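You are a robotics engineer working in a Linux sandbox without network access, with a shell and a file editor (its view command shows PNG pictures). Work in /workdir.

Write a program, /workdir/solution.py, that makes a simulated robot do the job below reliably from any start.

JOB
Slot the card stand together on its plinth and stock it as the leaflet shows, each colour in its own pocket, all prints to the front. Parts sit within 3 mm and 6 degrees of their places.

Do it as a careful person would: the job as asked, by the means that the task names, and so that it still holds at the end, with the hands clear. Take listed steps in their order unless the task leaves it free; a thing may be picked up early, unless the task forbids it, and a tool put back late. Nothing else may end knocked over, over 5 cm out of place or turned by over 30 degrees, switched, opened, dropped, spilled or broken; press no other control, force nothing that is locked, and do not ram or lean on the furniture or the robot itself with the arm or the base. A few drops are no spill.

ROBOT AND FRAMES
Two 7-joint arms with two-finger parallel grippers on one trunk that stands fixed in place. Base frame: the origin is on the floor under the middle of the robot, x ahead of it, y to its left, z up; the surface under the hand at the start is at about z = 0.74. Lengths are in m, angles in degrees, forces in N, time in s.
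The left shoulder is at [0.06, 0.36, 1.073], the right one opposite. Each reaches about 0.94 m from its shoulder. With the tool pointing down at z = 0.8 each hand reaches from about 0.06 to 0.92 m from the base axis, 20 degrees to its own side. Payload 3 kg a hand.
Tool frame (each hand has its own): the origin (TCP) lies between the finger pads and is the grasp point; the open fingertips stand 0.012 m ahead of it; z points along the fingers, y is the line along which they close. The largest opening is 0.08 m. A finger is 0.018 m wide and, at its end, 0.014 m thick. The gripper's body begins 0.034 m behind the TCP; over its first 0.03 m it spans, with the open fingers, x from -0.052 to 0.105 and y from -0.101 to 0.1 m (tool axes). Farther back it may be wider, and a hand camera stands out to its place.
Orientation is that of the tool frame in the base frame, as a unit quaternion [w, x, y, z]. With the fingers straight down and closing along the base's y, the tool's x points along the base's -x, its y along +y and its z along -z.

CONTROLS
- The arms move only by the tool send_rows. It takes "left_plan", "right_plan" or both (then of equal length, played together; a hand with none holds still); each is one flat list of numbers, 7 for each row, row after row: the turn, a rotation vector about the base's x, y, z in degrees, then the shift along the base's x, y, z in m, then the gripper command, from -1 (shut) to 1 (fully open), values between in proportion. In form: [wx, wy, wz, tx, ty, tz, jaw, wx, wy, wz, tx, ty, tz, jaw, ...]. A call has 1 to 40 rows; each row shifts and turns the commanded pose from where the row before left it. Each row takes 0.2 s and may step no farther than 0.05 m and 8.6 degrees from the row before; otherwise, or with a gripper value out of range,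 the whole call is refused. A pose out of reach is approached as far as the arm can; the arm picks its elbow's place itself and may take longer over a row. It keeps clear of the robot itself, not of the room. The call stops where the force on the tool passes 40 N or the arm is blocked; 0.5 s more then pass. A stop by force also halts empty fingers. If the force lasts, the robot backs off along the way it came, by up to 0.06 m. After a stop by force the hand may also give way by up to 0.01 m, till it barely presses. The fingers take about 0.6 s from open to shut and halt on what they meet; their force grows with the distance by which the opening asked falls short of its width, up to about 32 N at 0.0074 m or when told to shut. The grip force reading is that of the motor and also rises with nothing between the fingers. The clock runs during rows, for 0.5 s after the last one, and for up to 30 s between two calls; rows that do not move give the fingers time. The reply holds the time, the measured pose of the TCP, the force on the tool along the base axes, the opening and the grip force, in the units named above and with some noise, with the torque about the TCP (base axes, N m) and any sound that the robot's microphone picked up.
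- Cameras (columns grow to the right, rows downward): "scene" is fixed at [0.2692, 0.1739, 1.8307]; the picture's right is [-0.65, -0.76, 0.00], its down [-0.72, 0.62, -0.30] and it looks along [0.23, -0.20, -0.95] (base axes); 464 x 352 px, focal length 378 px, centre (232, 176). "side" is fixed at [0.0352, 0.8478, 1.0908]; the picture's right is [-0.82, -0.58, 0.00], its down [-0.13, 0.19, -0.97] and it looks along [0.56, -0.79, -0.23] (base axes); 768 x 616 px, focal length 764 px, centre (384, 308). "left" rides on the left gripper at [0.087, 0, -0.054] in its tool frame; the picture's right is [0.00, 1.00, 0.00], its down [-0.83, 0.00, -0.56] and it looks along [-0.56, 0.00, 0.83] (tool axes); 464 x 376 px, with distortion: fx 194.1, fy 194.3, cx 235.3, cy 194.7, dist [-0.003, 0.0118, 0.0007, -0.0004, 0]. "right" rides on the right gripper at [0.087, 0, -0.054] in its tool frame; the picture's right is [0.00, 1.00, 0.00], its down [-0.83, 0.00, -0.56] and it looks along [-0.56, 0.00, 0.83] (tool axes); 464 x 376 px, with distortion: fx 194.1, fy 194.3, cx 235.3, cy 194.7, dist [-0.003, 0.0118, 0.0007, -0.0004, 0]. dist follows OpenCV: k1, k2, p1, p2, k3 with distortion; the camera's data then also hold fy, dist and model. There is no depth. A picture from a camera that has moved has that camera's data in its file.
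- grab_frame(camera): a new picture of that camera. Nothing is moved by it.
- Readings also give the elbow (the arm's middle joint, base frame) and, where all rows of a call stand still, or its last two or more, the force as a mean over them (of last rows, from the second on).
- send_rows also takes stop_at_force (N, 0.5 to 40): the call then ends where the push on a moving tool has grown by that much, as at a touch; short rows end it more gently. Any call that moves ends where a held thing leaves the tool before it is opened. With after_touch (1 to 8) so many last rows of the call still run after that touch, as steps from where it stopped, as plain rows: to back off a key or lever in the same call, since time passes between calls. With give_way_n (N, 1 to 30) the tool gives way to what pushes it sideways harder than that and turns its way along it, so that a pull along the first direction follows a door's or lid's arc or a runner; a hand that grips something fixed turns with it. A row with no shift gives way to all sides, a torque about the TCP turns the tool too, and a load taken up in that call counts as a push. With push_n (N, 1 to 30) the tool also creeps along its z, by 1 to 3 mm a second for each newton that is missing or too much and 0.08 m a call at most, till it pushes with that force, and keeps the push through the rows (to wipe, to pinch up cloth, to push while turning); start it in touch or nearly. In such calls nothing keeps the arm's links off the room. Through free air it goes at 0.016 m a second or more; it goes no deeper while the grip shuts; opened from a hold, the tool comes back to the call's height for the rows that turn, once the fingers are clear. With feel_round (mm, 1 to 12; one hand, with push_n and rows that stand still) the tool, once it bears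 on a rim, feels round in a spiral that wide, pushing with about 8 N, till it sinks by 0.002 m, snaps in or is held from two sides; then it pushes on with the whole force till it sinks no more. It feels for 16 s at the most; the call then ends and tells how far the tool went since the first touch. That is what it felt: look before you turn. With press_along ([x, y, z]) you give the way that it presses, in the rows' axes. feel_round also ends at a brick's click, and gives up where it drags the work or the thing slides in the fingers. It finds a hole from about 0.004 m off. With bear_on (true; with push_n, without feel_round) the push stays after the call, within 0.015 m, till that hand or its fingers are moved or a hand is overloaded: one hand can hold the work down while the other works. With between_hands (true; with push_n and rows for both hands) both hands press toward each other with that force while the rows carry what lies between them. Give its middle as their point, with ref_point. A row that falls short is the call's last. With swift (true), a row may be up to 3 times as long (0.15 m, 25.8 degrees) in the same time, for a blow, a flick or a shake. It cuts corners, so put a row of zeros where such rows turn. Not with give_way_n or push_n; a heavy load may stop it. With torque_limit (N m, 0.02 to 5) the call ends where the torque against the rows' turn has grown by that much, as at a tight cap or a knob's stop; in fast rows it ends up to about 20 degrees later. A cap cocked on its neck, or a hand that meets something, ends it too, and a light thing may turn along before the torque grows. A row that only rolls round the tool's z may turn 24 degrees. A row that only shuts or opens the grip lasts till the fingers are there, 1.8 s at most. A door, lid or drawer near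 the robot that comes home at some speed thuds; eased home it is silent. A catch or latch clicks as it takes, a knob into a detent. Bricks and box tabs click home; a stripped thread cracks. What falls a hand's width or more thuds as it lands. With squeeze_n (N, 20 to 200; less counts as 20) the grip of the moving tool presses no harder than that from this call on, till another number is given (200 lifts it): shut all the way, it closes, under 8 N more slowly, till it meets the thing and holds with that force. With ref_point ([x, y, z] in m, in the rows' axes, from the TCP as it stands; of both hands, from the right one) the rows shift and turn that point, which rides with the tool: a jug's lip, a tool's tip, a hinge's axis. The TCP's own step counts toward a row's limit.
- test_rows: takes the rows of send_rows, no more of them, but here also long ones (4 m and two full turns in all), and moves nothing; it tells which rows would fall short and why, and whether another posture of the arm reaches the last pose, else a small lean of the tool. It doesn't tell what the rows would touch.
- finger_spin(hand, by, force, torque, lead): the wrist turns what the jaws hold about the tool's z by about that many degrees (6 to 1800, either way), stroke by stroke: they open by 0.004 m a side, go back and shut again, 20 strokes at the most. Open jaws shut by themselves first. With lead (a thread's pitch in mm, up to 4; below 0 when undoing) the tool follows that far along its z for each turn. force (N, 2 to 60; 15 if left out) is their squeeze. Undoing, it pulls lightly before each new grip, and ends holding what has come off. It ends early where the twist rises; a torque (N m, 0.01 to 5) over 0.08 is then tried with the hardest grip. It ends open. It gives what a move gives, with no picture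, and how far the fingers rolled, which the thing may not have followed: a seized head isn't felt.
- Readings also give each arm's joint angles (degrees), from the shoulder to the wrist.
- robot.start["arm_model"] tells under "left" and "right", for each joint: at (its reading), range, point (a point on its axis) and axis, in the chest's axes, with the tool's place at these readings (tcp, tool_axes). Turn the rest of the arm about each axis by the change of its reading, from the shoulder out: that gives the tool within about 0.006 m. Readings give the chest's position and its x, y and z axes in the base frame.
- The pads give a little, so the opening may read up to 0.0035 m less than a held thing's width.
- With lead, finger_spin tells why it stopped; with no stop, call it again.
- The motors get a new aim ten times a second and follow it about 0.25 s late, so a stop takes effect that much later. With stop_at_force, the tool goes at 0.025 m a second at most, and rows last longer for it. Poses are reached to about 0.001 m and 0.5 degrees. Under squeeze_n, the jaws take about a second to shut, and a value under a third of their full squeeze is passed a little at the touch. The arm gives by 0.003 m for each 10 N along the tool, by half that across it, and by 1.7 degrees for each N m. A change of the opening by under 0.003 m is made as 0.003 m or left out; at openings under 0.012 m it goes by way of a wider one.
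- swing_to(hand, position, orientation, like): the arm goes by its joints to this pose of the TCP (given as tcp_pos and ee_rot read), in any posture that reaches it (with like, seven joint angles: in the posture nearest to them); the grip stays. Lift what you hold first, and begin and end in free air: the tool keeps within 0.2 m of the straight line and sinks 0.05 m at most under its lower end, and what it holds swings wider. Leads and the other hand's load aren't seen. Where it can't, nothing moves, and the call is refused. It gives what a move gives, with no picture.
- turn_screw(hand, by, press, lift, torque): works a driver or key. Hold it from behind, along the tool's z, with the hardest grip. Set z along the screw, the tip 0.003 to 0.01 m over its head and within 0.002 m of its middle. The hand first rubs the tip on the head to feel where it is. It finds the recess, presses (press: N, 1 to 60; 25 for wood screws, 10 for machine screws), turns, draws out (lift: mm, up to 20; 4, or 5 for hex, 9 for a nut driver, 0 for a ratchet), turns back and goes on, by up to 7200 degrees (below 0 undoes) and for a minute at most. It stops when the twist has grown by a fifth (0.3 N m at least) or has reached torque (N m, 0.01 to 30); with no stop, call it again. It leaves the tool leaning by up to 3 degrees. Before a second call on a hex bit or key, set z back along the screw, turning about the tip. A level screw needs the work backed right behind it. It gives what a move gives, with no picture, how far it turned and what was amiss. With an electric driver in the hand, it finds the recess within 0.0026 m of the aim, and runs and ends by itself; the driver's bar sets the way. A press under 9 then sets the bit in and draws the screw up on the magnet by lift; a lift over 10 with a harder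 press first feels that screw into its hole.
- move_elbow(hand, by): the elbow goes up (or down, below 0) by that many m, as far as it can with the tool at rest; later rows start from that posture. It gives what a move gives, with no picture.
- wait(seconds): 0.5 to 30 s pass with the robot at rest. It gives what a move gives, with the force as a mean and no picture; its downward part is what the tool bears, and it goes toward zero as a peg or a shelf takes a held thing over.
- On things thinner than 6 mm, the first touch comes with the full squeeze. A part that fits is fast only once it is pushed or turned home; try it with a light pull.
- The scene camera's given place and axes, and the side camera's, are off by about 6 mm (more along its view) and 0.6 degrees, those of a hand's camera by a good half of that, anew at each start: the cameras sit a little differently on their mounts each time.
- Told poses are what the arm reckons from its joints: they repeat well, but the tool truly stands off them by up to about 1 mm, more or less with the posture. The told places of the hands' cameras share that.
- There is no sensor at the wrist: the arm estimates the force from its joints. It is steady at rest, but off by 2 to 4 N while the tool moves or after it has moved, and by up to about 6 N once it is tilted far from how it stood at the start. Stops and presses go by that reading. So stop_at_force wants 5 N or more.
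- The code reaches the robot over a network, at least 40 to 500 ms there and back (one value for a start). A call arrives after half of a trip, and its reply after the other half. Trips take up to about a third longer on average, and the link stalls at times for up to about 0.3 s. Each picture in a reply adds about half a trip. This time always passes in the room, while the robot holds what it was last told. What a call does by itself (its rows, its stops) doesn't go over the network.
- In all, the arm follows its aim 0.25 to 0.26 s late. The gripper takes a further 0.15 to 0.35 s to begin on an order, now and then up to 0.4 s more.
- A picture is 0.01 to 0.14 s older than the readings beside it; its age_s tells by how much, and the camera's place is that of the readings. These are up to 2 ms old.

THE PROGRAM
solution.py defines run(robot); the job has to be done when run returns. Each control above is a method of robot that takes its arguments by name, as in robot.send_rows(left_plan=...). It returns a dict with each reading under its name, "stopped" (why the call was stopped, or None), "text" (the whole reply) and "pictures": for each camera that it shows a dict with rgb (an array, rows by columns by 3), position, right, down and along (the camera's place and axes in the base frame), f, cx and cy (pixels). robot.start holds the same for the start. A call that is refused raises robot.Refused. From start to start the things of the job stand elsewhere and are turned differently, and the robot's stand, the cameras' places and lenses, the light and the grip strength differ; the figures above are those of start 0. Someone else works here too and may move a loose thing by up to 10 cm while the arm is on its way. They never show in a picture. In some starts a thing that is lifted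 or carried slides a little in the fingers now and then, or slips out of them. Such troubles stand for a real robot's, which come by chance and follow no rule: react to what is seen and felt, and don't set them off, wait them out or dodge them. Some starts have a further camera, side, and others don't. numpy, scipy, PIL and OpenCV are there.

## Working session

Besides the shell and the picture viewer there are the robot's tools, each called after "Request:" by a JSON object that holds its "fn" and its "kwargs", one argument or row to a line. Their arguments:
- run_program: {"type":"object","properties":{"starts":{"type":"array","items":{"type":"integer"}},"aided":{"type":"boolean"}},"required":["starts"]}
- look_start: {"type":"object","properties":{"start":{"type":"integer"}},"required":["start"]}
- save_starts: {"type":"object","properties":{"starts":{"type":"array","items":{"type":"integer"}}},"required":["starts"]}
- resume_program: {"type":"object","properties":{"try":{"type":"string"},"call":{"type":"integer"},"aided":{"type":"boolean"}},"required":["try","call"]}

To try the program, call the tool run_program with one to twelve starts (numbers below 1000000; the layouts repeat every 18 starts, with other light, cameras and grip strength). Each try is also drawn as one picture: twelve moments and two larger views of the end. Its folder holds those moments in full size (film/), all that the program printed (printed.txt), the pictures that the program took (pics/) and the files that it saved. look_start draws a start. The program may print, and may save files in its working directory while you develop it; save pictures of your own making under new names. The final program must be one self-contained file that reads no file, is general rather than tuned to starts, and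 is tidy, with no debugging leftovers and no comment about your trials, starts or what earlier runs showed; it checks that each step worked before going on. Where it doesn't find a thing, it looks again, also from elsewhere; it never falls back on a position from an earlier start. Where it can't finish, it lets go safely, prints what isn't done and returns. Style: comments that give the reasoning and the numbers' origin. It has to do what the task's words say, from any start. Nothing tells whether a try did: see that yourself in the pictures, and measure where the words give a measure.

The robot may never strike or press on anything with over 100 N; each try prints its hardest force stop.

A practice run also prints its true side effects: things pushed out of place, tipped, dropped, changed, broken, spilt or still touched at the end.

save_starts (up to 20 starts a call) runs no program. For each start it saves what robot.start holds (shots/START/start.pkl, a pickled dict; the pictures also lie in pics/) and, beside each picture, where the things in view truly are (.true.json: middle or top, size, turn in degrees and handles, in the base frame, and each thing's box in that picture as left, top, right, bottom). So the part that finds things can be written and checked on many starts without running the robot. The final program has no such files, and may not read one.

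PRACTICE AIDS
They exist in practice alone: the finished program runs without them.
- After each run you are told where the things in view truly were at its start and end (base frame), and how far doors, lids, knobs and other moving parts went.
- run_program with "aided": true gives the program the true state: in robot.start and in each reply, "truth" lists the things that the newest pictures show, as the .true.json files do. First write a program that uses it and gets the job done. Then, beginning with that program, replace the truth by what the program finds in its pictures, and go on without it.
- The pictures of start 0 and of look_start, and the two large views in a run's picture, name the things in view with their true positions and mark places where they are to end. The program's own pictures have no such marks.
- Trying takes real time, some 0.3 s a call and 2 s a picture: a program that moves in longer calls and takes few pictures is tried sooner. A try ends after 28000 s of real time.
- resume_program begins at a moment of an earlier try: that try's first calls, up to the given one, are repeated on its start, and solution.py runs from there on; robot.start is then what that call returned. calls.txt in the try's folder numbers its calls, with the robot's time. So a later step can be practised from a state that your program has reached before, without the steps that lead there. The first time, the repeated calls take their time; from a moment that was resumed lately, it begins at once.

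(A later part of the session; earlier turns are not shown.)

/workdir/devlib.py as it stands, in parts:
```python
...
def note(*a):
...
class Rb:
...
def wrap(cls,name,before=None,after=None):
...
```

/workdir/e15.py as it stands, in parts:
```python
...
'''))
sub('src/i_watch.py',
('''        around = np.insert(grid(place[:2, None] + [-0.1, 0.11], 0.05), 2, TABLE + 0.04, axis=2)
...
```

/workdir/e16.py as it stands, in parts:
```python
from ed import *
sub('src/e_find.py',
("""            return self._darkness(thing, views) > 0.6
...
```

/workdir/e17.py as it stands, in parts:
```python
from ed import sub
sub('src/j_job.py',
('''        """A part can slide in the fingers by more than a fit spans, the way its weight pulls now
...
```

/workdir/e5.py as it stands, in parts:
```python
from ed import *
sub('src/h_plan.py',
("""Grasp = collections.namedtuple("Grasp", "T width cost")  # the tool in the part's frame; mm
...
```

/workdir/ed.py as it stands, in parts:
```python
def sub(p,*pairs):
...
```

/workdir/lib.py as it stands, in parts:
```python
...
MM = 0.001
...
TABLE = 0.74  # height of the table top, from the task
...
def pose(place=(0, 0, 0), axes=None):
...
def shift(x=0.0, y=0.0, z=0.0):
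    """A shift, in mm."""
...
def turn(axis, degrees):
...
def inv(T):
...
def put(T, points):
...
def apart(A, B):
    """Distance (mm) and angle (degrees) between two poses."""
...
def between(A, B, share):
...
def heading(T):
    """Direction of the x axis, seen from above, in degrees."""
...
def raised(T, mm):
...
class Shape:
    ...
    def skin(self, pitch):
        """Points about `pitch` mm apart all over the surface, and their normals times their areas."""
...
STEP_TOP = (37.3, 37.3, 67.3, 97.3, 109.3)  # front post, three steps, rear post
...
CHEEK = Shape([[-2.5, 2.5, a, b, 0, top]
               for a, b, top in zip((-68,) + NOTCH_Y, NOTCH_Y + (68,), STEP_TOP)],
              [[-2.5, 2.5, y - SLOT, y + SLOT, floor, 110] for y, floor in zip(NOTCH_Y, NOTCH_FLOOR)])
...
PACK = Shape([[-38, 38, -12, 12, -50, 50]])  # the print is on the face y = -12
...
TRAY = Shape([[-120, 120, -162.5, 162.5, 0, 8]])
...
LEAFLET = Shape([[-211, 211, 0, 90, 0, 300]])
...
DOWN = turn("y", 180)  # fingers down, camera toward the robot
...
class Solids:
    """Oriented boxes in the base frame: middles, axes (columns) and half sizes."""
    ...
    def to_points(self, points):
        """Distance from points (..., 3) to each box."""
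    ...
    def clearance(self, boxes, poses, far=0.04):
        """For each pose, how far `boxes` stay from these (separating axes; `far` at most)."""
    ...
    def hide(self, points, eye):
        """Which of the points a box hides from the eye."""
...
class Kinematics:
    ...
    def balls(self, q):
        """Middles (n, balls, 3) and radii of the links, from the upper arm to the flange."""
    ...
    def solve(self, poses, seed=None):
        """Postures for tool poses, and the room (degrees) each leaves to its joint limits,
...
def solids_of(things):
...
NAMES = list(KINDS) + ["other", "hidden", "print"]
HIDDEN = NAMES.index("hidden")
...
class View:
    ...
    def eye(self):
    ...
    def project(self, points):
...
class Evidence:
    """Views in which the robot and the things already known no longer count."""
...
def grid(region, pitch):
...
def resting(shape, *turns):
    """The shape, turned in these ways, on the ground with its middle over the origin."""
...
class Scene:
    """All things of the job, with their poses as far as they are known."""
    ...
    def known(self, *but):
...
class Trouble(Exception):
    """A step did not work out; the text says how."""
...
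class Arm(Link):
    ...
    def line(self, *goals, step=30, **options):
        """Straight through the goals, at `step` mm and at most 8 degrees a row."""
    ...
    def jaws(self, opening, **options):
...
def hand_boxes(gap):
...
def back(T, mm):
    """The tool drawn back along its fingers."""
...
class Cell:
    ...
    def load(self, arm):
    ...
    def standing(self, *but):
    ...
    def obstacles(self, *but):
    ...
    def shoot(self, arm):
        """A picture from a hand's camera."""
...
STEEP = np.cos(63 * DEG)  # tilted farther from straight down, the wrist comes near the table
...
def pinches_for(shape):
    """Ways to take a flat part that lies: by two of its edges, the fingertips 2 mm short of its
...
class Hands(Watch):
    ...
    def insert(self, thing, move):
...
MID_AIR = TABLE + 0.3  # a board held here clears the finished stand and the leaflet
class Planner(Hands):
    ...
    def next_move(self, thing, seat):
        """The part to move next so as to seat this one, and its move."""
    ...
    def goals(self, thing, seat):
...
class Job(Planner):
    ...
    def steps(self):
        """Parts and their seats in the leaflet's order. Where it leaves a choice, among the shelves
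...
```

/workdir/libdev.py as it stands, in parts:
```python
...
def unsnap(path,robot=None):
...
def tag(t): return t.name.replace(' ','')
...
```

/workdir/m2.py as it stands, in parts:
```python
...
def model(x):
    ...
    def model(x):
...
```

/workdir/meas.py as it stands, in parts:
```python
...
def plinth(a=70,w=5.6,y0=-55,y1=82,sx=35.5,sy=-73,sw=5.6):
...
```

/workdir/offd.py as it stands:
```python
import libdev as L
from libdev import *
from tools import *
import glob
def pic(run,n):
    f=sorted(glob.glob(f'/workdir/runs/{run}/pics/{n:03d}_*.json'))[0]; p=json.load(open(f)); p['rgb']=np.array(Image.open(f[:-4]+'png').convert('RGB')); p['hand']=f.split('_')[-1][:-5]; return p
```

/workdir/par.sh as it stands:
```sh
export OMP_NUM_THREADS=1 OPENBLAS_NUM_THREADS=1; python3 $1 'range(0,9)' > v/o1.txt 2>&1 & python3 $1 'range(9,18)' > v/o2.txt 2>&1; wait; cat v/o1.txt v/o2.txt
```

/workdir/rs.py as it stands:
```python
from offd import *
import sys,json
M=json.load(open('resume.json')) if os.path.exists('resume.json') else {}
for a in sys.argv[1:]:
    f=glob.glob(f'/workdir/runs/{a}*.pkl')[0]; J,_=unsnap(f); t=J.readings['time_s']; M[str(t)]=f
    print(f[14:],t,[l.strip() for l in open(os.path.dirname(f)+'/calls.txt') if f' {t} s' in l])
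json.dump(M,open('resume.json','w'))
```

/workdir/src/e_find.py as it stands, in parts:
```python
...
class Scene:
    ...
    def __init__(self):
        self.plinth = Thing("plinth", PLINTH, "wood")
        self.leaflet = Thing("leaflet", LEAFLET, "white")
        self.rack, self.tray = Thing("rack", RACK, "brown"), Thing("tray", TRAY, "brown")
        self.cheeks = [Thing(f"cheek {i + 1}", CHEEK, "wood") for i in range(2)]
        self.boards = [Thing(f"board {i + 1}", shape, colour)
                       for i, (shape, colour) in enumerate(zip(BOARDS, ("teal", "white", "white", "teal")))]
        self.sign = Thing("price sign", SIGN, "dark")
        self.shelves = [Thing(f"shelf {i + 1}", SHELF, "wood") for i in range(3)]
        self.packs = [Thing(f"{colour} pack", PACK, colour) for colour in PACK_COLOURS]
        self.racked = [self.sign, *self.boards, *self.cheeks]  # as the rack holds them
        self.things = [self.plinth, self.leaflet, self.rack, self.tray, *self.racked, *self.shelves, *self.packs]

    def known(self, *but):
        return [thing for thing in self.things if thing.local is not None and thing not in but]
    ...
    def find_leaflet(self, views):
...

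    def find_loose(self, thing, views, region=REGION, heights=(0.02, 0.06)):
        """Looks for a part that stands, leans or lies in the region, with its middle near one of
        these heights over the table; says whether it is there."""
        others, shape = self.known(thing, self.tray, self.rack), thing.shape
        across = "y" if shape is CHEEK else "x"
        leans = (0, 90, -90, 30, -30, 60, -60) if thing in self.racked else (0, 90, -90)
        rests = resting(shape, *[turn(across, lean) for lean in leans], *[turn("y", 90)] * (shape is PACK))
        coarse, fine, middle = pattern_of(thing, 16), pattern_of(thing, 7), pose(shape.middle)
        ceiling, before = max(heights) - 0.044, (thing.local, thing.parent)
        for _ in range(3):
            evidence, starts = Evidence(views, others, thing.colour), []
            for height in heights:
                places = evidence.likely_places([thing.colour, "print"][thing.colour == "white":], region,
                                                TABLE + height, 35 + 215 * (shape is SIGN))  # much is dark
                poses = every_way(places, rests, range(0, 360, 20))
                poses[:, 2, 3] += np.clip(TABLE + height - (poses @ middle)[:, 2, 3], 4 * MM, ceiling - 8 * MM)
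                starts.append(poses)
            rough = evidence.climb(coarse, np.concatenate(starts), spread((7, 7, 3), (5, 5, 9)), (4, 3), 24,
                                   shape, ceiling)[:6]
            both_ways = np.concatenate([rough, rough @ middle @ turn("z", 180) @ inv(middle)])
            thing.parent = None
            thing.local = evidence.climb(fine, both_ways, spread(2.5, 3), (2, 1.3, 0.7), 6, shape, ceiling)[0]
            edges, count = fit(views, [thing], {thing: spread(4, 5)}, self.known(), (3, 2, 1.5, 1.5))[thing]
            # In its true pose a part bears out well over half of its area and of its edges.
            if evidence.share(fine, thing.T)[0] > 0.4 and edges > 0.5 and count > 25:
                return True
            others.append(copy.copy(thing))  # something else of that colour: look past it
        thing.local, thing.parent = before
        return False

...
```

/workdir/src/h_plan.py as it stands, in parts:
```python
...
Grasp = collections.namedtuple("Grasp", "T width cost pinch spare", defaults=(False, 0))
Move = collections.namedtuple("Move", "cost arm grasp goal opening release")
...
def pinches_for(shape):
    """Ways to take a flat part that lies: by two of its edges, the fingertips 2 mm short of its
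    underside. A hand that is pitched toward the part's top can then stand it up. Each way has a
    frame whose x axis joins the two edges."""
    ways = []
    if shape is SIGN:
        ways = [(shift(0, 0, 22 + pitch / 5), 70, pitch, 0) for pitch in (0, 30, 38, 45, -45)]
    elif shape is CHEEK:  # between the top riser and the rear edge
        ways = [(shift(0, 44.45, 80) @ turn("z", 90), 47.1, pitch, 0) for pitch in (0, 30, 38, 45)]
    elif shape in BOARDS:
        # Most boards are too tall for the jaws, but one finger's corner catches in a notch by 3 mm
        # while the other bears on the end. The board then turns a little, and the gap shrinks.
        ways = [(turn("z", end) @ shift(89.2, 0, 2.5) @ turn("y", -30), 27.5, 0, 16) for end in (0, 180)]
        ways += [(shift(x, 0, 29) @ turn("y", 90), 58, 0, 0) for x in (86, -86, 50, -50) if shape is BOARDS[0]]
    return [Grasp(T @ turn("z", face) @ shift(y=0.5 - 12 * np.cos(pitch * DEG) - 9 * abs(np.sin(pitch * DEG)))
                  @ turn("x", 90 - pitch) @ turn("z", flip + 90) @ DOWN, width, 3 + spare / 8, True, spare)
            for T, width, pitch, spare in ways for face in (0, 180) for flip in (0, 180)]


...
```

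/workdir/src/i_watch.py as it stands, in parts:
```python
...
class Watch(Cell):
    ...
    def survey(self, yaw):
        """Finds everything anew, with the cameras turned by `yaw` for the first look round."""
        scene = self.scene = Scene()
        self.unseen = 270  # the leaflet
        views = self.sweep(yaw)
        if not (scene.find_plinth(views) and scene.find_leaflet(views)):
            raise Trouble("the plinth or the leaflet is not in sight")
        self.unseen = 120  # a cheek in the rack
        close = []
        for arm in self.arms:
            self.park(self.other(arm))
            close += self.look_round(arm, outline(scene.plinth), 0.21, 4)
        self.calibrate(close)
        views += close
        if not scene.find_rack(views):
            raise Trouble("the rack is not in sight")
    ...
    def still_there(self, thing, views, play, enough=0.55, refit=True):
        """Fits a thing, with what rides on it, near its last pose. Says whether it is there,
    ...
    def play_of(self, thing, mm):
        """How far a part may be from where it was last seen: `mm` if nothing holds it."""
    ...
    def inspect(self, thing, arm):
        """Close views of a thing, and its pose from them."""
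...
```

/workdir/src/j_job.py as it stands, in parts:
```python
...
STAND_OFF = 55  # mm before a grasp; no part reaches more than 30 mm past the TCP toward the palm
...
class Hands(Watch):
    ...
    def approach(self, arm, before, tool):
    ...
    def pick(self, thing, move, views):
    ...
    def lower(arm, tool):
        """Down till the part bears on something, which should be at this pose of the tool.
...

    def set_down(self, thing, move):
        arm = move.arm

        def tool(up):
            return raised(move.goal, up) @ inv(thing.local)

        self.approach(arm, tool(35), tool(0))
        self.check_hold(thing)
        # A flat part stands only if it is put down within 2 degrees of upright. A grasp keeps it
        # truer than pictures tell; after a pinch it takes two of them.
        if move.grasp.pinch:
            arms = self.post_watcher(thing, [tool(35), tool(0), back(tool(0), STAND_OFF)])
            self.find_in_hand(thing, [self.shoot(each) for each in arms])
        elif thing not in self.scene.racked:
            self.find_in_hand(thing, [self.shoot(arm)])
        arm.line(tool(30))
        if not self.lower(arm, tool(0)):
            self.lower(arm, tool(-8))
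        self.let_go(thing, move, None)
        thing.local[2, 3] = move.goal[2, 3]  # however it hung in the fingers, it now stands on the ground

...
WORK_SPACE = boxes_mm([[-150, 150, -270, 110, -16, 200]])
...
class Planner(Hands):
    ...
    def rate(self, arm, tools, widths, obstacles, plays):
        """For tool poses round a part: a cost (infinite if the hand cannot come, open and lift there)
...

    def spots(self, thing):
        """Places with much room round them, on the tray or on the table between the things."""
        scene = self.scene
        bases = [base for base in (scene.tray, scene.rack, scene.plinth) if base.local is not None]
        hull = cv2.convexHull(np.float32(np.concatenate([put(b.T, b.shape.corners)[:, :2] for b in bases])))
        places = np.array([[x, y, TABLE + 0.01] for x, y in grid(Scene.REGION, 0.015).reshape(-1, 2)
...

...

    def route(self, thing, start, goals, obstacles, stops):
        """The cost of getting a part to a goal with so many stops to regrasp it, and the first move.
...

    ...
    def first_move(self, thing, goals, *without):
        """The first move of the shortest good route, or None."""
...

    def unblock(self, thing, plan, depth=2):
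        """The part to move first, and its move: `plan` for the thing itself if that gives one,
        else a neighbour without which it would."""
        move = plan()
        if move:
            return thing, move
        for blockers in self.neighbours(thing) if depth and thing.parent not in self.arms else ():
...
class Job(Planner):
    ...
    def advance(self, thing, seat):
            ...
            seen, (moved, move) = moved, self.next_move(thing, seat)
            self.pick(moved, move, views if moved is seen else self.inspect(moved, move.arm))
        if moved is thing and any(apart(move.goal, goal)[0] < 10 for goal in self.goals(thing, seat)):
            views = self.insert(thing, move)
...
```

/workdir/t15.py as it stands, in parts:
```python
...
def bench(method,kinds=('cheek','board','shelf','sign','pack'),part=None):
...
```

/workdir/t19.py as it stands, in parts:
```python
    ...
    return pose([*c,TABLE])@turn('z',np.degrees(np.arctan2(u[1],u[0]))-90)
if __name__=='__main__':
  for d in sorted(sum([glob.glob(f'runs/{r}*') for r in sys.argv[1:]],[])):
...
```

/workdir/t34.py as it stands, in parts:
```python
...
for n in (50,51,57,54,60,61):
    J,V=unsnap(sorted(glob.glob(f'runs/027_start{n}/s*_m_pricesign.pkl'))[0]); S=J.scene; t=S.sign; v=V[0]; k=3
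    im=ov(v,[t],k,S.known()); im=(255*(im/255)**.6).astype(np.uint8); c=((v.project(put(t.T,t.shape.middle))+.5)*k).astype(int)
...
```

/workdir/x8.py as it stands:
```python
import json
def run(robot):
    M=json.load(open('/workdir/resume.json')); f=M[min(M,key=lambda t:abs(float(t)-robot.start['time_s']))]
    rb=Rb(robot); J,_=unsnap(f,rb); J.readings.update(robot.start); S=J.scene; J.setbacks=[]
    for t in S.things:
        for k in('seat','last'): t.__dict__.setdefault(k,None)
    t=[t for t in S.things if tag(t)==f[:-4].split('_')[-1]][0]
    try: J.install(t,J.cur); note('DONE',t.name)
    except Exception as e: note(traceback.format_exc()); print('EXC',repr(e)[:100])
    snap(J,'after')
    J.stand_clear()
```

View /workdir/v/a.png

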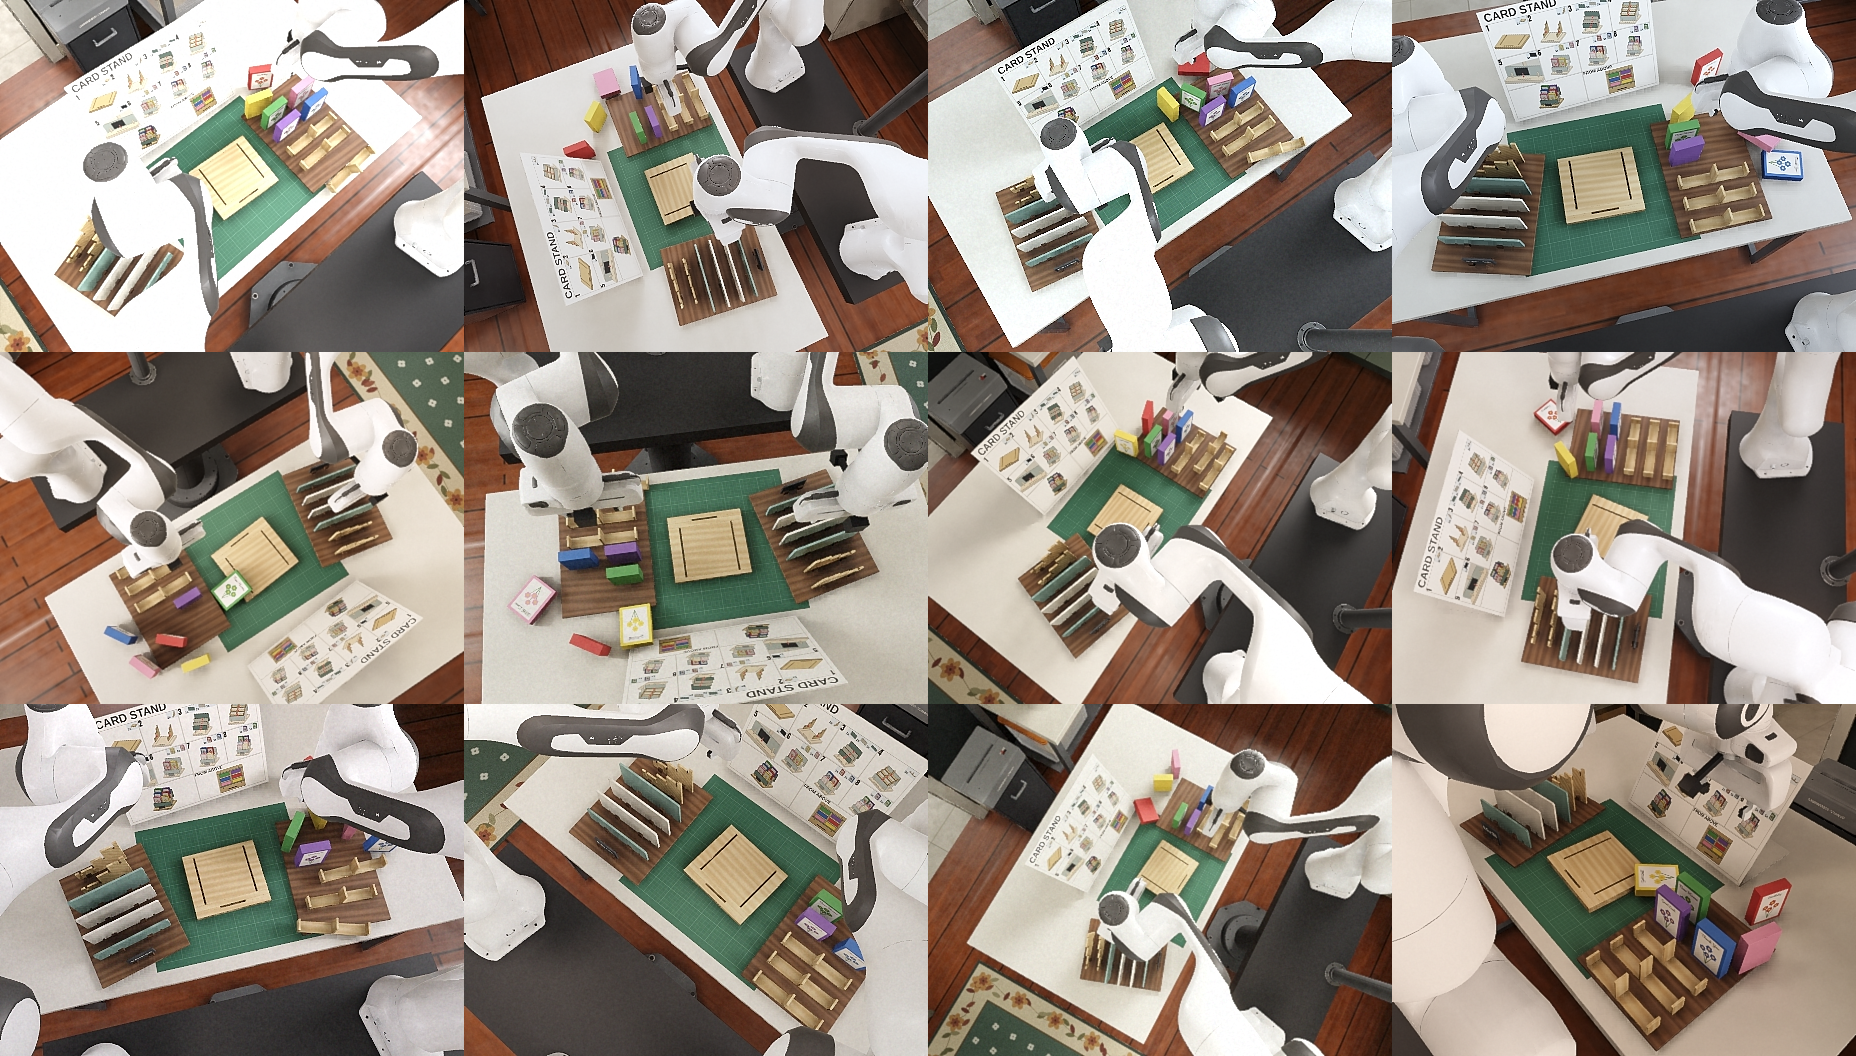

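```bash
cd /workdir; cp -r src src_bak8; cat > ttab.py <<'E'
from offd import *
L.note=lambda *a:None
ims=[]
for f in sorted(glob.glob('runs/03[68]_start*/s*_survey.pkl'))[:24]:
    J,V=unsnap(f); S=J.scene
    ev=Evidence(V,S.known())
    lat=np.insert(grid(((0.1,1.1),(-0.85,0.85)),0.015),2,TABLE,axis=2)
    good=np.zeros(lat.shape[:2]); seen=good.copy()
    for v,k in zip(V,ev.kinds):
        m=np.stack([np.isin(k,[NAMES.index(c) for c in('white','mat','pale')]),k!=HIDDEN],2)
        P=put(v.base.T,lat)
        fo=cv2.remap(np.float32(m),np.float32(v.project(lat)),None,cv2.INTER_NEAREST)
        good+=fo[...,0]; seen+=fo[...,1]
    sh=good/(seen+1)
    ok=sh>0.74
    er=cv2.morphologyEx(np.uint8(ok),cv2.MORPH_OPEN,np.ones((3,3)))>0
    im=np.stack([sh*255,sh*255,sh*255],2).astype(np.uint8); im[ok]=(0,120,255); im[er]=(0,200,0)
    im=cv2.resize(im,None,fx=3,fy=3,interpolation=cv2.INTER_NEAREST)
    px=lambda p:np.int32((p[:,:2]-[0.1,-0.85])/0.015*3+1)
    for t in S.known(): cv2.polylines(im,[cv2.convexHull(px(put(t.T,t.shape.corners)))],True,(0,0,255))
    cv2.rectangle(im,*map(tuple,px(np.array(Scene.REGION).T).tolist()),(255,0,0))
    cv2.putText(im,f.split('start')[1][:2],(2,12),0,.5,(255,255,0)); ims.append(im)
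cv2.imwrite('v/a.png',np.vstack([np.hstack(ims[i:i+8]) for i in (0,8,16)]))
E
python ttab.py
```

```text
(no output)
```

View /workdir/v/a.png

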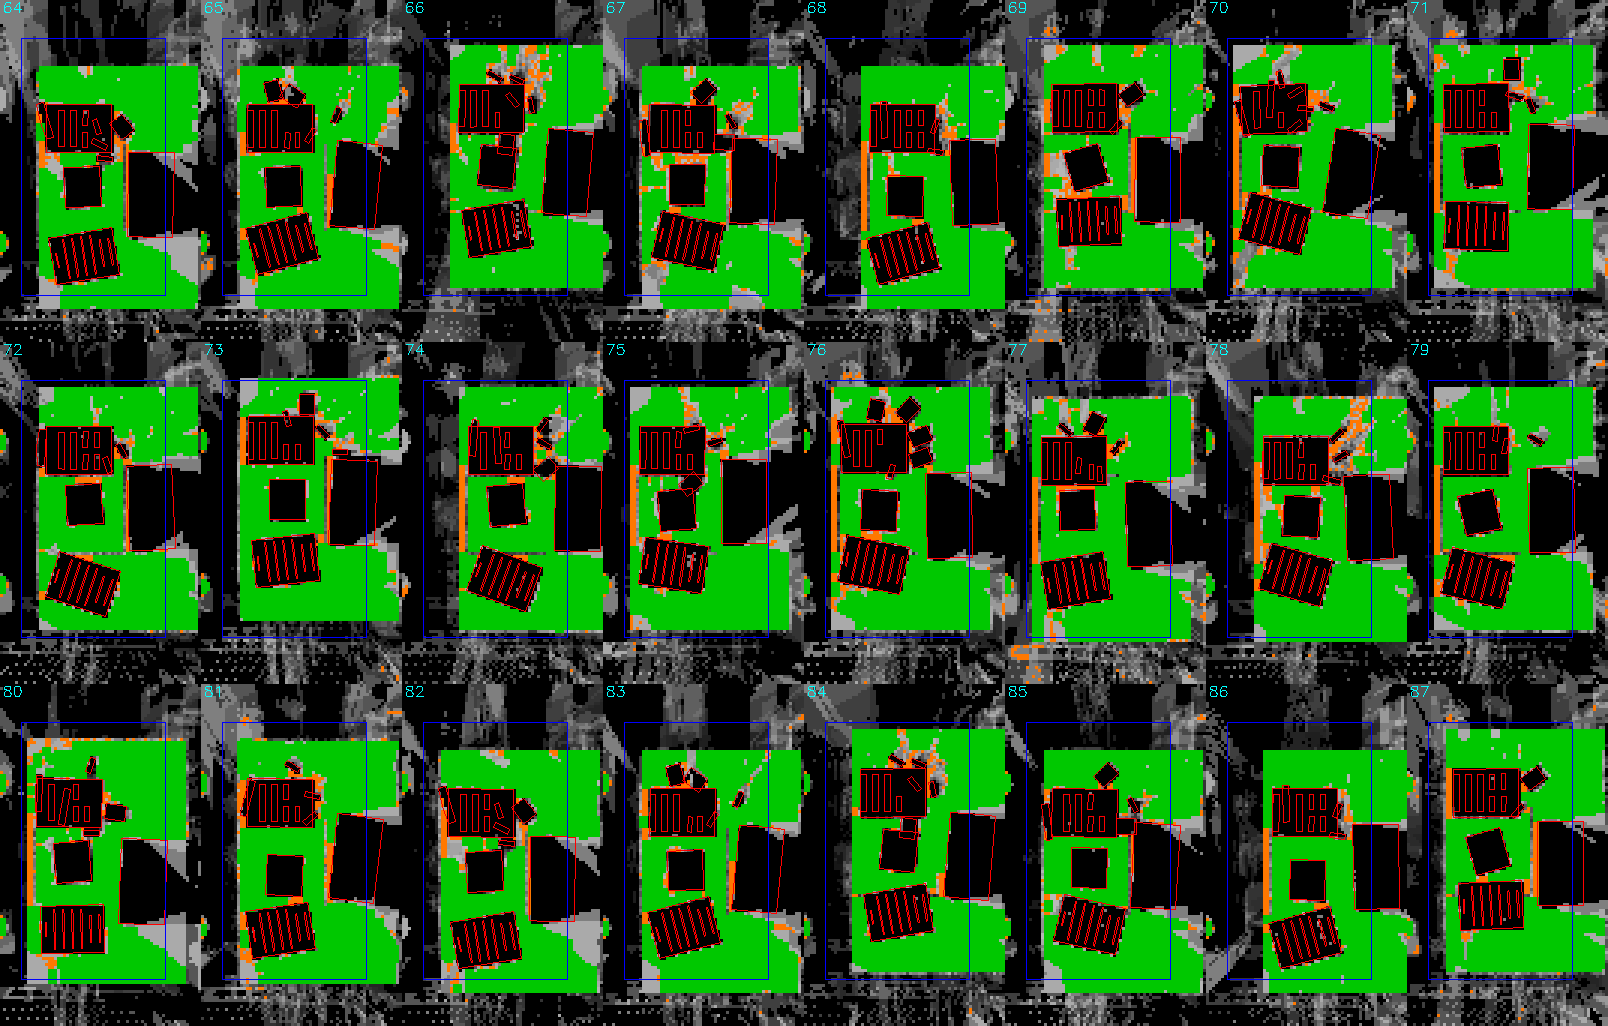

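```bash
cd /workdir; cat > bench.py <<'E'
# bench.py KIND N [ids]: random fall poses; does the planner get the part seated (ideal execution)?
import os; os.environ['OMP_NUM_THREADS']=os.environ['OPENBLAS_NUM_THREADS']='1'
from offd import *
import sys,time,multiprocessing as mp,traceback
L.note=lambda *a:None
kind=sys.argv[1]
F={}
for f in sorted(glob.glob(f'runs/03[68]_start*/s*_adv_*.pkl')):
    if any(k in f.split('_')[-1] for k in kind.split(',')) and not any(f'start{n}' in f for n in (80,85)): F.setdefault((os.path.dirname(f),f.split('_')[-1]),f)
F=list(F.values())
def table(run):
    c=run+'/table.npy'
    if not os.path.exists(c):
        J,V=unsnap(glob.glob(run+'/s*_survey.pkl')[0]); J.scene.find_table(V); np.save(c,J.scene.table)
    return np.load(c)
def state(i):
    r=np.random.default_rng(i); f=F[r.integers(len(F))]; J,_=unsnap(f); S=J.scene; J.setbacks=[]
    if hasattr(Scene,'find_table'): S.table=table(os.path.dirname(f))
    t=[x for x in S.things if tag(x)==f[:-4].split('_')[-1]][0]; a=t.T[:2,3]; b=(S.plinth.T@J.cur)[:2,3]; t.parent=None; ob=J.obstacles(t)
    while 1:
        p=a+(b-a)*r.random()+r.normal(size=2)*0.055
        rest=turn('y' if t.shape is CHEEK or t.shape is PACK and r.random()<.15 else 'x',r.choice([90,-90]))
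        T=pose([*p,TABLE])@turn('z',r.random()*360)@resting(t.shape,rest)[0]
        P=[raised(T,m) for m in np.arange(0,30,.5)]; ok=ob.clearance(t.shape.boxes,P)>-.1*MM
        if ok.any() and p[0]>S.tray.T[0,3]-.13: t.local=P[ok.argmax()]; return J,t,f
def case(i):
    J,t,f=state(i); S=J.scene; t0=time.time(); steps=[]; res='LONG'; T0=t.T
    try:
        for _ in range(9):
            m,mv=J.next_move(t,J.cur); k='p' if mv.grasp.pinch else 'g' if mv.grasp.width else 'DRAG'
            if m is t and any(apart(mv.goal,g)[0]<10 for g in J.goals(t,J.cur)): steps.append(k+'-in'); res='ok'; break
            if put(mv.goal,m.shape.middle)[2]>MID_AIR-.01: steps.append(k+'-hand'); res='ok'; break
            steps.append(('' if m is t else tag(m)+':')+k+('-up' if mv.goal[2,2]>.95 else '-lay')); m.parent=None; m.local=mv.goal
    except NoWay: res='NOWAY'
    except Exception: res=traceback.format_exc()
    return i,res,tag(t),np.round(put(T0,t.shape.middle)*1e3).astype(int).tolist(),steps,round(time.time()-t0)
if __name__=='__main__':
    ids=eval(sys.argv[2]); R=[]
    with mp.Pool(2) as p:
        for r in p.imap(case,ids): R.append(r); print(*r,flush=True)
    print('SUM',collections.Counter(r[1] for r in R),'mean s',np.mean([r[-1] for r in R]).round(),'max',max(r[-1] for r in R))
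E
(timeout 560 python bench.py cheek,board,sign "range(40)" > b0_flat.txt 2>&1; tail -45 b0_flat.txt)
```

```text
0 ok board4 [588, 282, 758] ['p-hand'] 13
1 ok board2 [594, 157, 758] ['board3:g-up', 'p-hand'] 15
2 NOWAY board2 [385, 270, 750] [] 84
3 ok pricesign [417, 331, 750] ['p-up', 'g-in'] 2
4 NOWAY cheek1 [645, 230, 759] [] 1
5 ok board4 [551, 333, 751] ['p-hand'] 20
6 ok pricesign [443, 229, 751] ['p-lay', 'p-in'] 4
7 ok board4 [664, 324, 751] ['p-hand'] 13
8 ok pricesign [329, 273, 751] ['p-lay', 'p-up', 'g-in'] 3
9 NOWAY board1 [479, -83, 759] [] 466
10 ok cheek1 [486, 62, 759] ['yellowpack:g-up', 'p-in'] 9
11 ok pricesign [533, 113, 758] ['greenpack:g-up', 'p-lay', 'p-up', 'g-in'] 16
12 ok board2 [381, 190, 759] ['board3:g-up', 'p-hand'] 32
13 ok board4 [598, 181, 751] ['p-hand'] 13
14 ok cheek2 [519, 130, 759] ['p-up', 'g-in'] 1
```

```bash
cd /workdir; pkill -f bench.py; cat > e18.py <<'E'
from ed import sub
sub('src/e_find.py',
('''        self.things = [self.plinth, self.leaflet, self.rack, self.tray, *self.racked, *self.shelves, *self.packs]
''','''        self.things = [self.plinth, self.leaflet, self.rack, self.tray, *self.racked, *self.shelves, *self.packs]
        self.table = None  # its outline
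'''),
('''    def find_loose(self, thing, views, region=REGION''','''    def find_table(self, views):
        """The outline round all wide areas that most views show white, or green for the mat."""
        lattice = np.insert(grid(self.REGION, 0.015), 2, TABLE, axis=2)
        bare, counts = [NAMES.index(name) for name in ("white", "pale", "mat")], 0
        for view, kinds in zip(views, Evidence(views, self.known()).kinds):
            masks = np.float32(np.stack([np.isin(kinds, bare), kinds != HIDDEN], 2))
            counts += cv2.remap(masks, np.float32(view.project(lattice)), None, cv2.INTER_NEAREST)
        # It takes three views at the least, and patches of 0.075 m each way.
        top = cv2.morphologyEx(np.uint8(counts[..., 0] >= 0.75 * (counts[..., 1] + 1)), cv2.MORPH_OPEN,
                               np.ones((5, 5)), borderValue=0)
        bases = [put(base.T, base.shape.corners) for base in (self.tray, self.rack, self.plinth)]
        self.table = cv2.convexHull(np.float32(np.concatenate([lattice[top > 0], *bases])[:, :2]))

    def on_table(self, points):
        """How far inside the table's outline the points lie."""
        return np.array([cv2.pointPolygonTest(self.table, (x, y), True) for x, y, _ in points.tolist()])

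    def on_tray(self, points):
        """How far inside the tray's edge the points lie."""
        return np.min(TRAY.high[:2] - abs(put(inv(self.tray.T), points)[..., :2]), -1)

    def find_loose(self, thing, views, region=REGION'''))
sub('src/i_watch.py',
('''        scene.find_leaflet(views)
        self.unseen = 0''','''        scene.find_leaflet(views)
        scene.find_table(views)
        self.unseen = 0'''))
s=open('src/j_job.py').read()
a=s.index('    def spots(self'); b=s.index('    def route(self')
s=s[:a]+'''    def spots(self, thing, margin):
        """Places with much room round them, `margin` inside or outside the tray's edge. The nearer
        to the plinth the better, since both arms reach well there."""
        scene = self.scene
        places = np.insert(grid(Scene.REGION, 0.015).reshape(-1, 2), 2, TABLE + 0.01, axis=1)
        places = places[scene.on_table(places) > 0.09]
        room = np.minimum(solids_of(scene.known(thing, scene.tray)).to_points(places).min(1),
                          Solids([(WORK_SPACE, scene.plinth.T)]).to_points(places).min(1) + 0.04)
        inside, far = scene.on_tray(places), np.linalg.norm(places - scene.plinth.T[:3, 3], axis=1)
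        places[:, 2] = TABLE + TRAY.high[2] * (inside > 0)
        score = np.minimum(room, 0.13) + 0.3 * np.minimum(abs(inside), 0.07) + 0.25 * (1 - far)
        score[(abs(inside) < margin) | (room < margin + 0.015)] = 0
        chosen = []
        while len(chosen) < 7 and score.any():
            chosen.append(places[score.argmax()])
            score[np.linalg.norm(places - chosen[-1], axis=1) < 0.11] = 0
        return chosen

    def rest_poses(self, thing, turns):
        """Poses for a part to be left in, level and clear of everything."""
        scene, obstacles, poses = self.scene, self.obstacles(thing, self.scene.tray), []
        for rest in resting(thing.shape, *turns):
            margin = max(put(rest, thing.shape.corners)[:, :2].max(0).min() + 0.012, 0.03)
            for spot, yaw in itertools.product(self.spots(thing, margin), range(0, 360, 30)):
                T = pose(spot) @ turn("z", yaw + heading(scene.tray.T)) @ rest
                corners = put(T, thing.shape.corners)
                inside = scene.on_tray(corners)
                level = inside.min() > 0 if spot[2] > TABLE else inside.max() < -0.01
                if level and obstacles.clearance(thing.shape.hull, raised(T, 12))[0] > 10 * MM:
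                    poses.append(T)
        return poses

'''+s[b:]
open('src/j_job.py','w').write(s)
sub('src/j_job.py',
('''    def unblock(self, thing, plan, depth=2):
        """The part to move first, and its move: `plan` for the thing itself if that gives one,
        else a neighbour without which it would."""
        move = plan()
        if move:
''','''    def dragging(self, thing):
        """A move that drags a lying part to where it has at least 20 mm more room, or None.
        Shut fingertips pressed on its middle need far less room than any grasp."""
        points, normals = thing.shape.skin(12)
        top = put(thing.T, points[normals @ thing.T[2, :3] > 0.9 * np.linalg.norm(normals, axis=1)])
        if thing.parent or thing.T[2, 2] > 0.5 or not len(top):
            return None
        spot, obstacles = top[np.linalg.norm(top - top.mean(0), axis=1).argmin()], self.obstacles(thing)
        tools = np.array([pose(spot) @ turn("z", yaw) @ turn("y", lean) @ back(DOWN, 12 + abs(lean) / 7)
                          for yaw in range(0, 360, 30) for lean in (0, 20, -20)])
        slides = np.array([[turn("z", way) @ shift(mm) @ turn("z", -way) for mm in range(0, 170, 10)]
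                           for way in range(0, 360, 20)])
        places = slides[..., :3, 3] + spot
        clear = obstacles.clearance(thing.shape.boxes, raised(slides @ thing.T, 3)).reshape(len(slides), -1)
        free = (clear > np.minimum(clear[:, :1], 0) - MM) & (
            self.scene.on_table(places.reshape(-1, 3)).reshape(clear.shape) > np.arange(17) * 0.008)
        room = Solids(self.standing(thing, self.scene.tray, self.scene.rack)).to_points(places).min(2).clip(0, 0.15)
        gain = np.where(np.cumprod(free, 1), room - room[:, :1] - np.arange(17) * MM, 0).ravel()
        for k in [k for k in np.argsort(-gain)[:12] if gain[k] > 0.02]:
            slide = slides.reshape(-1, 4, 4)[k]
            costs = np.array([sum(self.rate(arm, stage @ tools, np.zeros(len(tools)), obstacles, (6,))[0]
                                  for stage in (np.eye(4), between(np.eye(4), slide, 0.5), slide))
                              for arm in self.arms])
            if costs.min() < np.inf:
                arm, tool = np.unravel_index(costs.argmin(), costs.shape)
                return Move(costs.min(), self.arms[arm], Grasp(inv(thing.T) @ tools[tool], 0, 0), slide @ thing.T, 0, 0)
        return None

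    def unblock(self, thing, plan, depth=2):
        """The part to move first, and its move: `plan` for the thing itself if that gives one,
        else a drag, else a move of a neighbour without which the plan would work."""
        move = plan() or self.dragging(thing)
        if move:
'''),
('''    def set_down(self, thing, move):''','''    def drag(self, thing, move):
        arm, tool = move.arm, thing.T @ move.grasp.T
        self.approach(arm, raised(tool, STAND_OFF), tool)
        if self.still_there(thing, [self.shoot(arm)], self.play_of(thing, 1.5), refit=False) is False:
            raise Trouble(f"the {thing.name} has been moved")
        arm.jaws(0)
        arm.line(raised(tool, 20))
        if not self.lower(arm, tool):
            raise Trouble(f"the fingers missed the {thing.name}")
        arm.line(move.goal @ inv(thing.T) @ arm.aim, step=5)
        thing.local = move.goal
        arm.line(raised(arm.aim, STAND_OFF), step=15)

    def set_down(self, thing, move):'''),
('''            self.pick(moved, move, views if moved is seen else self.inspect(moved, move.arm))
''','''            views = views if moved is seen else self.inspect(moved, move.arm)
            if not move.grasp.width:
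                return self.drag(moved, move)
            self.pick(moved, move, views)
'''))
sub('src/h_plan.py',
('''    elif shape is CHEEK:  # between the top riser and the rear edge
        ways = [(shift(0, 44.45, 80) @ turn("z", 90), 47.1, pitch, 0) for pitch in (0, 30, 38, 45)]
''','''    elif shape is CHEEK:  # between the top riser and the rear edge, or else between a step and the foot
        ways = [(shift(0, 44.45, 80) @ turn("z", 90), 47.1, pitch, 0) for pitch in (0, 30, 38, 45, -30)]
        ways += [(shift(0, y, top / 2) @ turn("z", 90) @ turn("y", 90), top, pitch, 0)
                 for y, top in ((-30, STEP_TOP[1]), (2, STEP_TOP[2])) for pitch in (0, 30, -30)]
'''))
E
python e18.py; cat >> devlib.py <<'E'
wrap(Hands,'drag',before=lambda s,t,m:note('  DRAG',t.name,m.arm.name,(m.goal-t.T)[:3,3]*1e3))
E
python - <<'E'
s=open('/workdir/x8.py').read()
s=s.replace("    t=[t for t in S.things if tag","    if getattr(S,'table',None) is None:\n        import glob; J0,V0=unsnap(glob.glob(os.path.dirname(f)+'/s*_survey.pkl')[0]); J0.scene.find_table(V0); S.table=J0.scene.table; Rb.n=int(os.path.basename(f)[1:5])\n    t=[t for t in S.things if tag")
open('/workdir/x8.py','w').write(s)
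E
python build.py x8.py; cat > t87.py <<'E'
from offd import *
import time
L.note=lambda *a:None
for f,name in (('038_start85/s0167_i_cheek2','cheek 2'),('038_start87/s0504_i_yellowpack','yellow pack'),('038_start80/s0499_i_board2','board 2')):
    J0,V0=unsnap(glob.glob(f'runs/{f[:11]}/s*_survey.pkl')[0]); J0.scene.find_table(V0)
    J,V=unsnap(f'runs/{f}.pkl'); S=J.scene; t=[x for x in S.things if x.name==name][0]; S.table=J0.scene.table
    print(name,S.table.min(0),S.table.max(0),np.round(J.spots(t,.03),2).tolist())
    t0=time.time(); m=J.first_move(t,J.goals(t,J.cur)); print('first',m and (m.cost,m.arm.name,m.grasp.width,m.goal[:3,3],m.goal[2,:3]),time.time()-t0)
    t0=time.time(); m=J.dragging(t); print('drag',m and (m.cost,m.arm.name,(m.goal-t.T)[:3,3]),time.time()-t0)
E
python t87.py; python rs.py 038_start85/s0167_adv 038_start87/s0504_adv
```

```text
cheek 2 [[ 0.29 -0.52]] [[0.9  0.62]] [[0.67, 0.08, 0.74], [0.8, 0.41, 0.74], [0.67, 0.2, 0.74], [0.67, -0.04, 0.74], [0.79, 0.53, 0.74], [0.41, -0.42, 0.74], [0.8, -0.4, 0.74]]
first None 0.0938875675201416
drag None 0.04162478446960449
yellow pack [[ 0.29 -0.62]] [[0.9  0.58]] [[0.67, -0.07, 0.74], [0.62, -0.22, 0.75], [0.68, 0.05, 0.74], [0.43, -0.51, 0.74], [0.38, -0.22, 0.75], [0.8, -0.27, 0.74], [0.8, 0.41, 0.74]]
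first (np.float64(4.313752547552206), 'right', 76, array([ 0.43, -0.51,  0.75]), array([ 0., -1.,  0.])) 19.534648656845093
drag (np.float64(2.8819369635716505), 'right', array([-0.05,  0.  ,  0.  ])) 0.2674987316131592
board 2 [[ 0.25 -0.57]] [[0.9  0.62]] [[0.62, -0.03, 0.74], [0.62, 0.17, 0.74], [0.68, -0.39, 0.74], [0.46, 0.2, 0.74], [0.8, -0.36, 0.74], [0.34, 0.2, 0.74], [0.76, 0.48, 0.74]]
first None 26.227684497833252
drag (np.float64(3.047831293022679), 'left', array([-0.01,  0.07,  0.  ])) 0.22528529167175293
038_start85/s0167_adv_cheek2.pkl 308.3 ['164 308.3 s swing_to']
038_start87/s0504_adv_yellowpack.pkl 846.3 ['501 846.3 s swing_to', '502 846.3 s grab_frame']
```

```bash
cd /workdir; cat > t85.py <<'E'
from offd import *
L.note=lambda *a:None
J,V=unsnap(f'runs/038_start85/s0167_i_cheek2.pkl'); S=J.scene; t=S.cheeks[1]
for g in pinches_for(CHEEK):
    T=t.T@g.T
    if -T[2,2]<STEEP: continue
    r={o.name:min(solids_of([o]).clearance(hand_boxes(g.width+6),[T,back(T,45),raised(T,30)]))/MM for o in S.known(t)}
    n=min(r,key=r.get); q,reach=J.left.model.solve(T); b,rad=J.left.model.balls(q)
    print(g.width,np.round(T[:3,3]*1e3),np.round(T[:3,2],1),np.round(T[:3,0],1),n,round(r[n]),round(reach[0]),round((J.obstacles(t).to_points(b).min(2)-rad).min()*1e3))
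print(LEAFLET.boxes)
E
python t85.py
```

```text
47.1 [650. 286. 765.] [ 0.  0. -1.] [-0.5 -0.9 -0. ] board 4 -31 50 45
47.1 [650. 286. 765.] [ 0.  0. -1.] [0.5 0.9 0. ] board 4 -40 59 45
47.1 [650. 286. 768.] [-0.2 -0.4 -0.9] [-0.4 -0.8  0.5] board 4 -14 56 64
47.1 [650. 286. 768.] [-0.2 -0.4 -0.9] [ 0.4  0.8 -0.5] board 4 -25 56 64
47.1 [650. 286. 768.] [-0.3 -0.5 -0.8] [-0.4 -0.7  0.6] board 4 -10 53 67
47.1 [650. 286. 768.] [-0.3 -0.5 -0.8] [ 0.4  0.7 -0.6] board 4 -20 53 67
47.1 [650. 286. 768.] [-0.3 -0.6 -0.7] [-0.3 -0.6  0.7] board 4 -6 50 69
47.1 [650. 286. 768.] [-0.3 -0.6 -0.7] [ 0.3  0.6 -0.7] board 4 -14 50 69
47.1 [650. 286. 768.] [ 0.2  0.4 -0.9] [-0.4 -0.8 -0.5] board 4 -52 19 30
47.1 [650. 286. 768.] [ 0.2  0.4 -0.9] [0.4 0.8 0.5] board 4 -52 58 30
37.3 [687. 197. 765.] [ 0.  0. -1.] [ 0.9 -0.5 -0. ] leaflet -24 22 51
37.3 [687. 197. 765.] [ 0.  0. -1.] [-0.9  0.5  0. ] leaflet -18 55 54
37.3 [687. 197. 768.] [ 0.4 -0.2 -0.9] [ 0.8 -0.4  0.5] board 4 0 22 -13
37.3 [687. 197. 768.] [ 0.4 -0.2 -0.9] [-0.8  0.4 -0.5] board 4 -10 22 -7
37.3 [687. 197. 768.] [-0.4  0.2 -0.9] [ 0.8 -0.4 -0.5] leaflet -57 22 -7
37.3 [687. 197. 768.] [-0.4  0.2 -0.9] [-0.8  0.4  0.5] leaflet -44 36 -7
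67.3 [666. 225. 765.] [ 0.  0. -1.] [ 0.9 -0.5 -0. ] leaflet -7 22 45
67.3 [666. 225. 765.] [ 0.  0. -1.] [-0.9  0.5  0. ] board 4 -17 59 46
67.3 [666. 225. 768.] [ 0.4 -0.2 -0.9] [ 0.8 -0.4  0.5] board 4 -15 19 -11
67.3 [666. 225. 768.] [ 0.4 -0.2 -0.9] [-0.8  0.4 -0.5] board 4 -24 19 -9
67.3 [666. 225. 768.] [-0.4  0.2 -0.9] [ 0.8 -0.4 -0.5] leaflet -40 21 10
67.3 [666. 225. 768.] [-0.4  0.2 -0.9] [-0.8  0.4  0.5] leaflet -22 44 10
[[[-0.21  0.21]
  [ 0.    0.09]
  [ 0.    0.3 ]]]
```

```bash
cd /workdir; cat > tpost.py <<'E'
from offd import *
L.note=lambda *a:None
best=[]
for f in sorted(glob.glob('runs/038_start7[6-9]/s*_m_*pack.pkl')+glob.glob('runs/038_start8[1-4]/s*_[mi]_price*.pkl')+glob.glob('runs/038_start*/s*_about.pkl')):
    J,V=unsnap(f); S=J.scene; R=S.rack
    n=sum(p.parent is R for p in S.racked)
    if n>1: continue
    for k,v in enumerate(V):
        c=put(R.T,np.array([[x,y,8] for x in(-90,90) for y in(-140,140)])*MM); u=v.project(c)
        if (u>5).all() and (u<np.array(v.size)-5).all() and not v.robot.hide(c,v.eye).any(): best.append((cv2.contourArea(cv2.convexHull(np.float32(u))),f,k,n))
best.sort(reverse=True); print(best[:6])
ims=[]
for _,f,k,n in best[:2]:
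    J,V=unsnap(f); v=V[k]; R=J.scene.rack; print(put(inv(R.T),v.eye))
    g=grid(((-0.125,0.125),(-0.165,0.165)),0.0004); P=put(R.T,np.insert(g,2,0.008,axis=2))
    im=cv2.remap(np.clip(v.rgb*1.4,0,255).astype(np.uint8),np.float32(v.project(P)),None,cv2.INTER_CUBIC)
    for x in range(-120,121,20): im[:8,int((x+125)/.4)]=255; cv2.putText(im,str(x),(int((x+125)/.4)-10,22),0,.4,(255,255,0))
    for y in range(-135,136,45): im[int((y+165)/.4),:12]=255; cv2.putText(im,str(y),(12,int((y+165)/.4)),0,.4,(255,255,0))
    ims.append(im)
cv2.imwrite('v/a.png',np.hstack(ims)[...,::-1])
E
python tpost.py
```

```text
[(17775.890571520977, 'runs/038_start84/s0367_i_pricesign.pkl', 0, 1), (7846.072231423343, 'runs/038_start79/s0459_m_pinkpack.pkl', 1, 0), (7834.95209597639, 'runs/038_start79/s0469_m_pinkpack.pkl', 1, 0), (7825.192805192753, 'runs/038_start79/s0463_m_pinkpack.pkl', 1, 0), (7688.522972427076, 'runs/038_start76/s0972_m_greenpack.pkl', 0, 0), (7299.116107578855, 'runs/038_start78/s0628_m_greenpack.pkl', 0, 0)]
[ 0.11 -0.23  0.15]
[ 0.2  -0.33  0.39]
```

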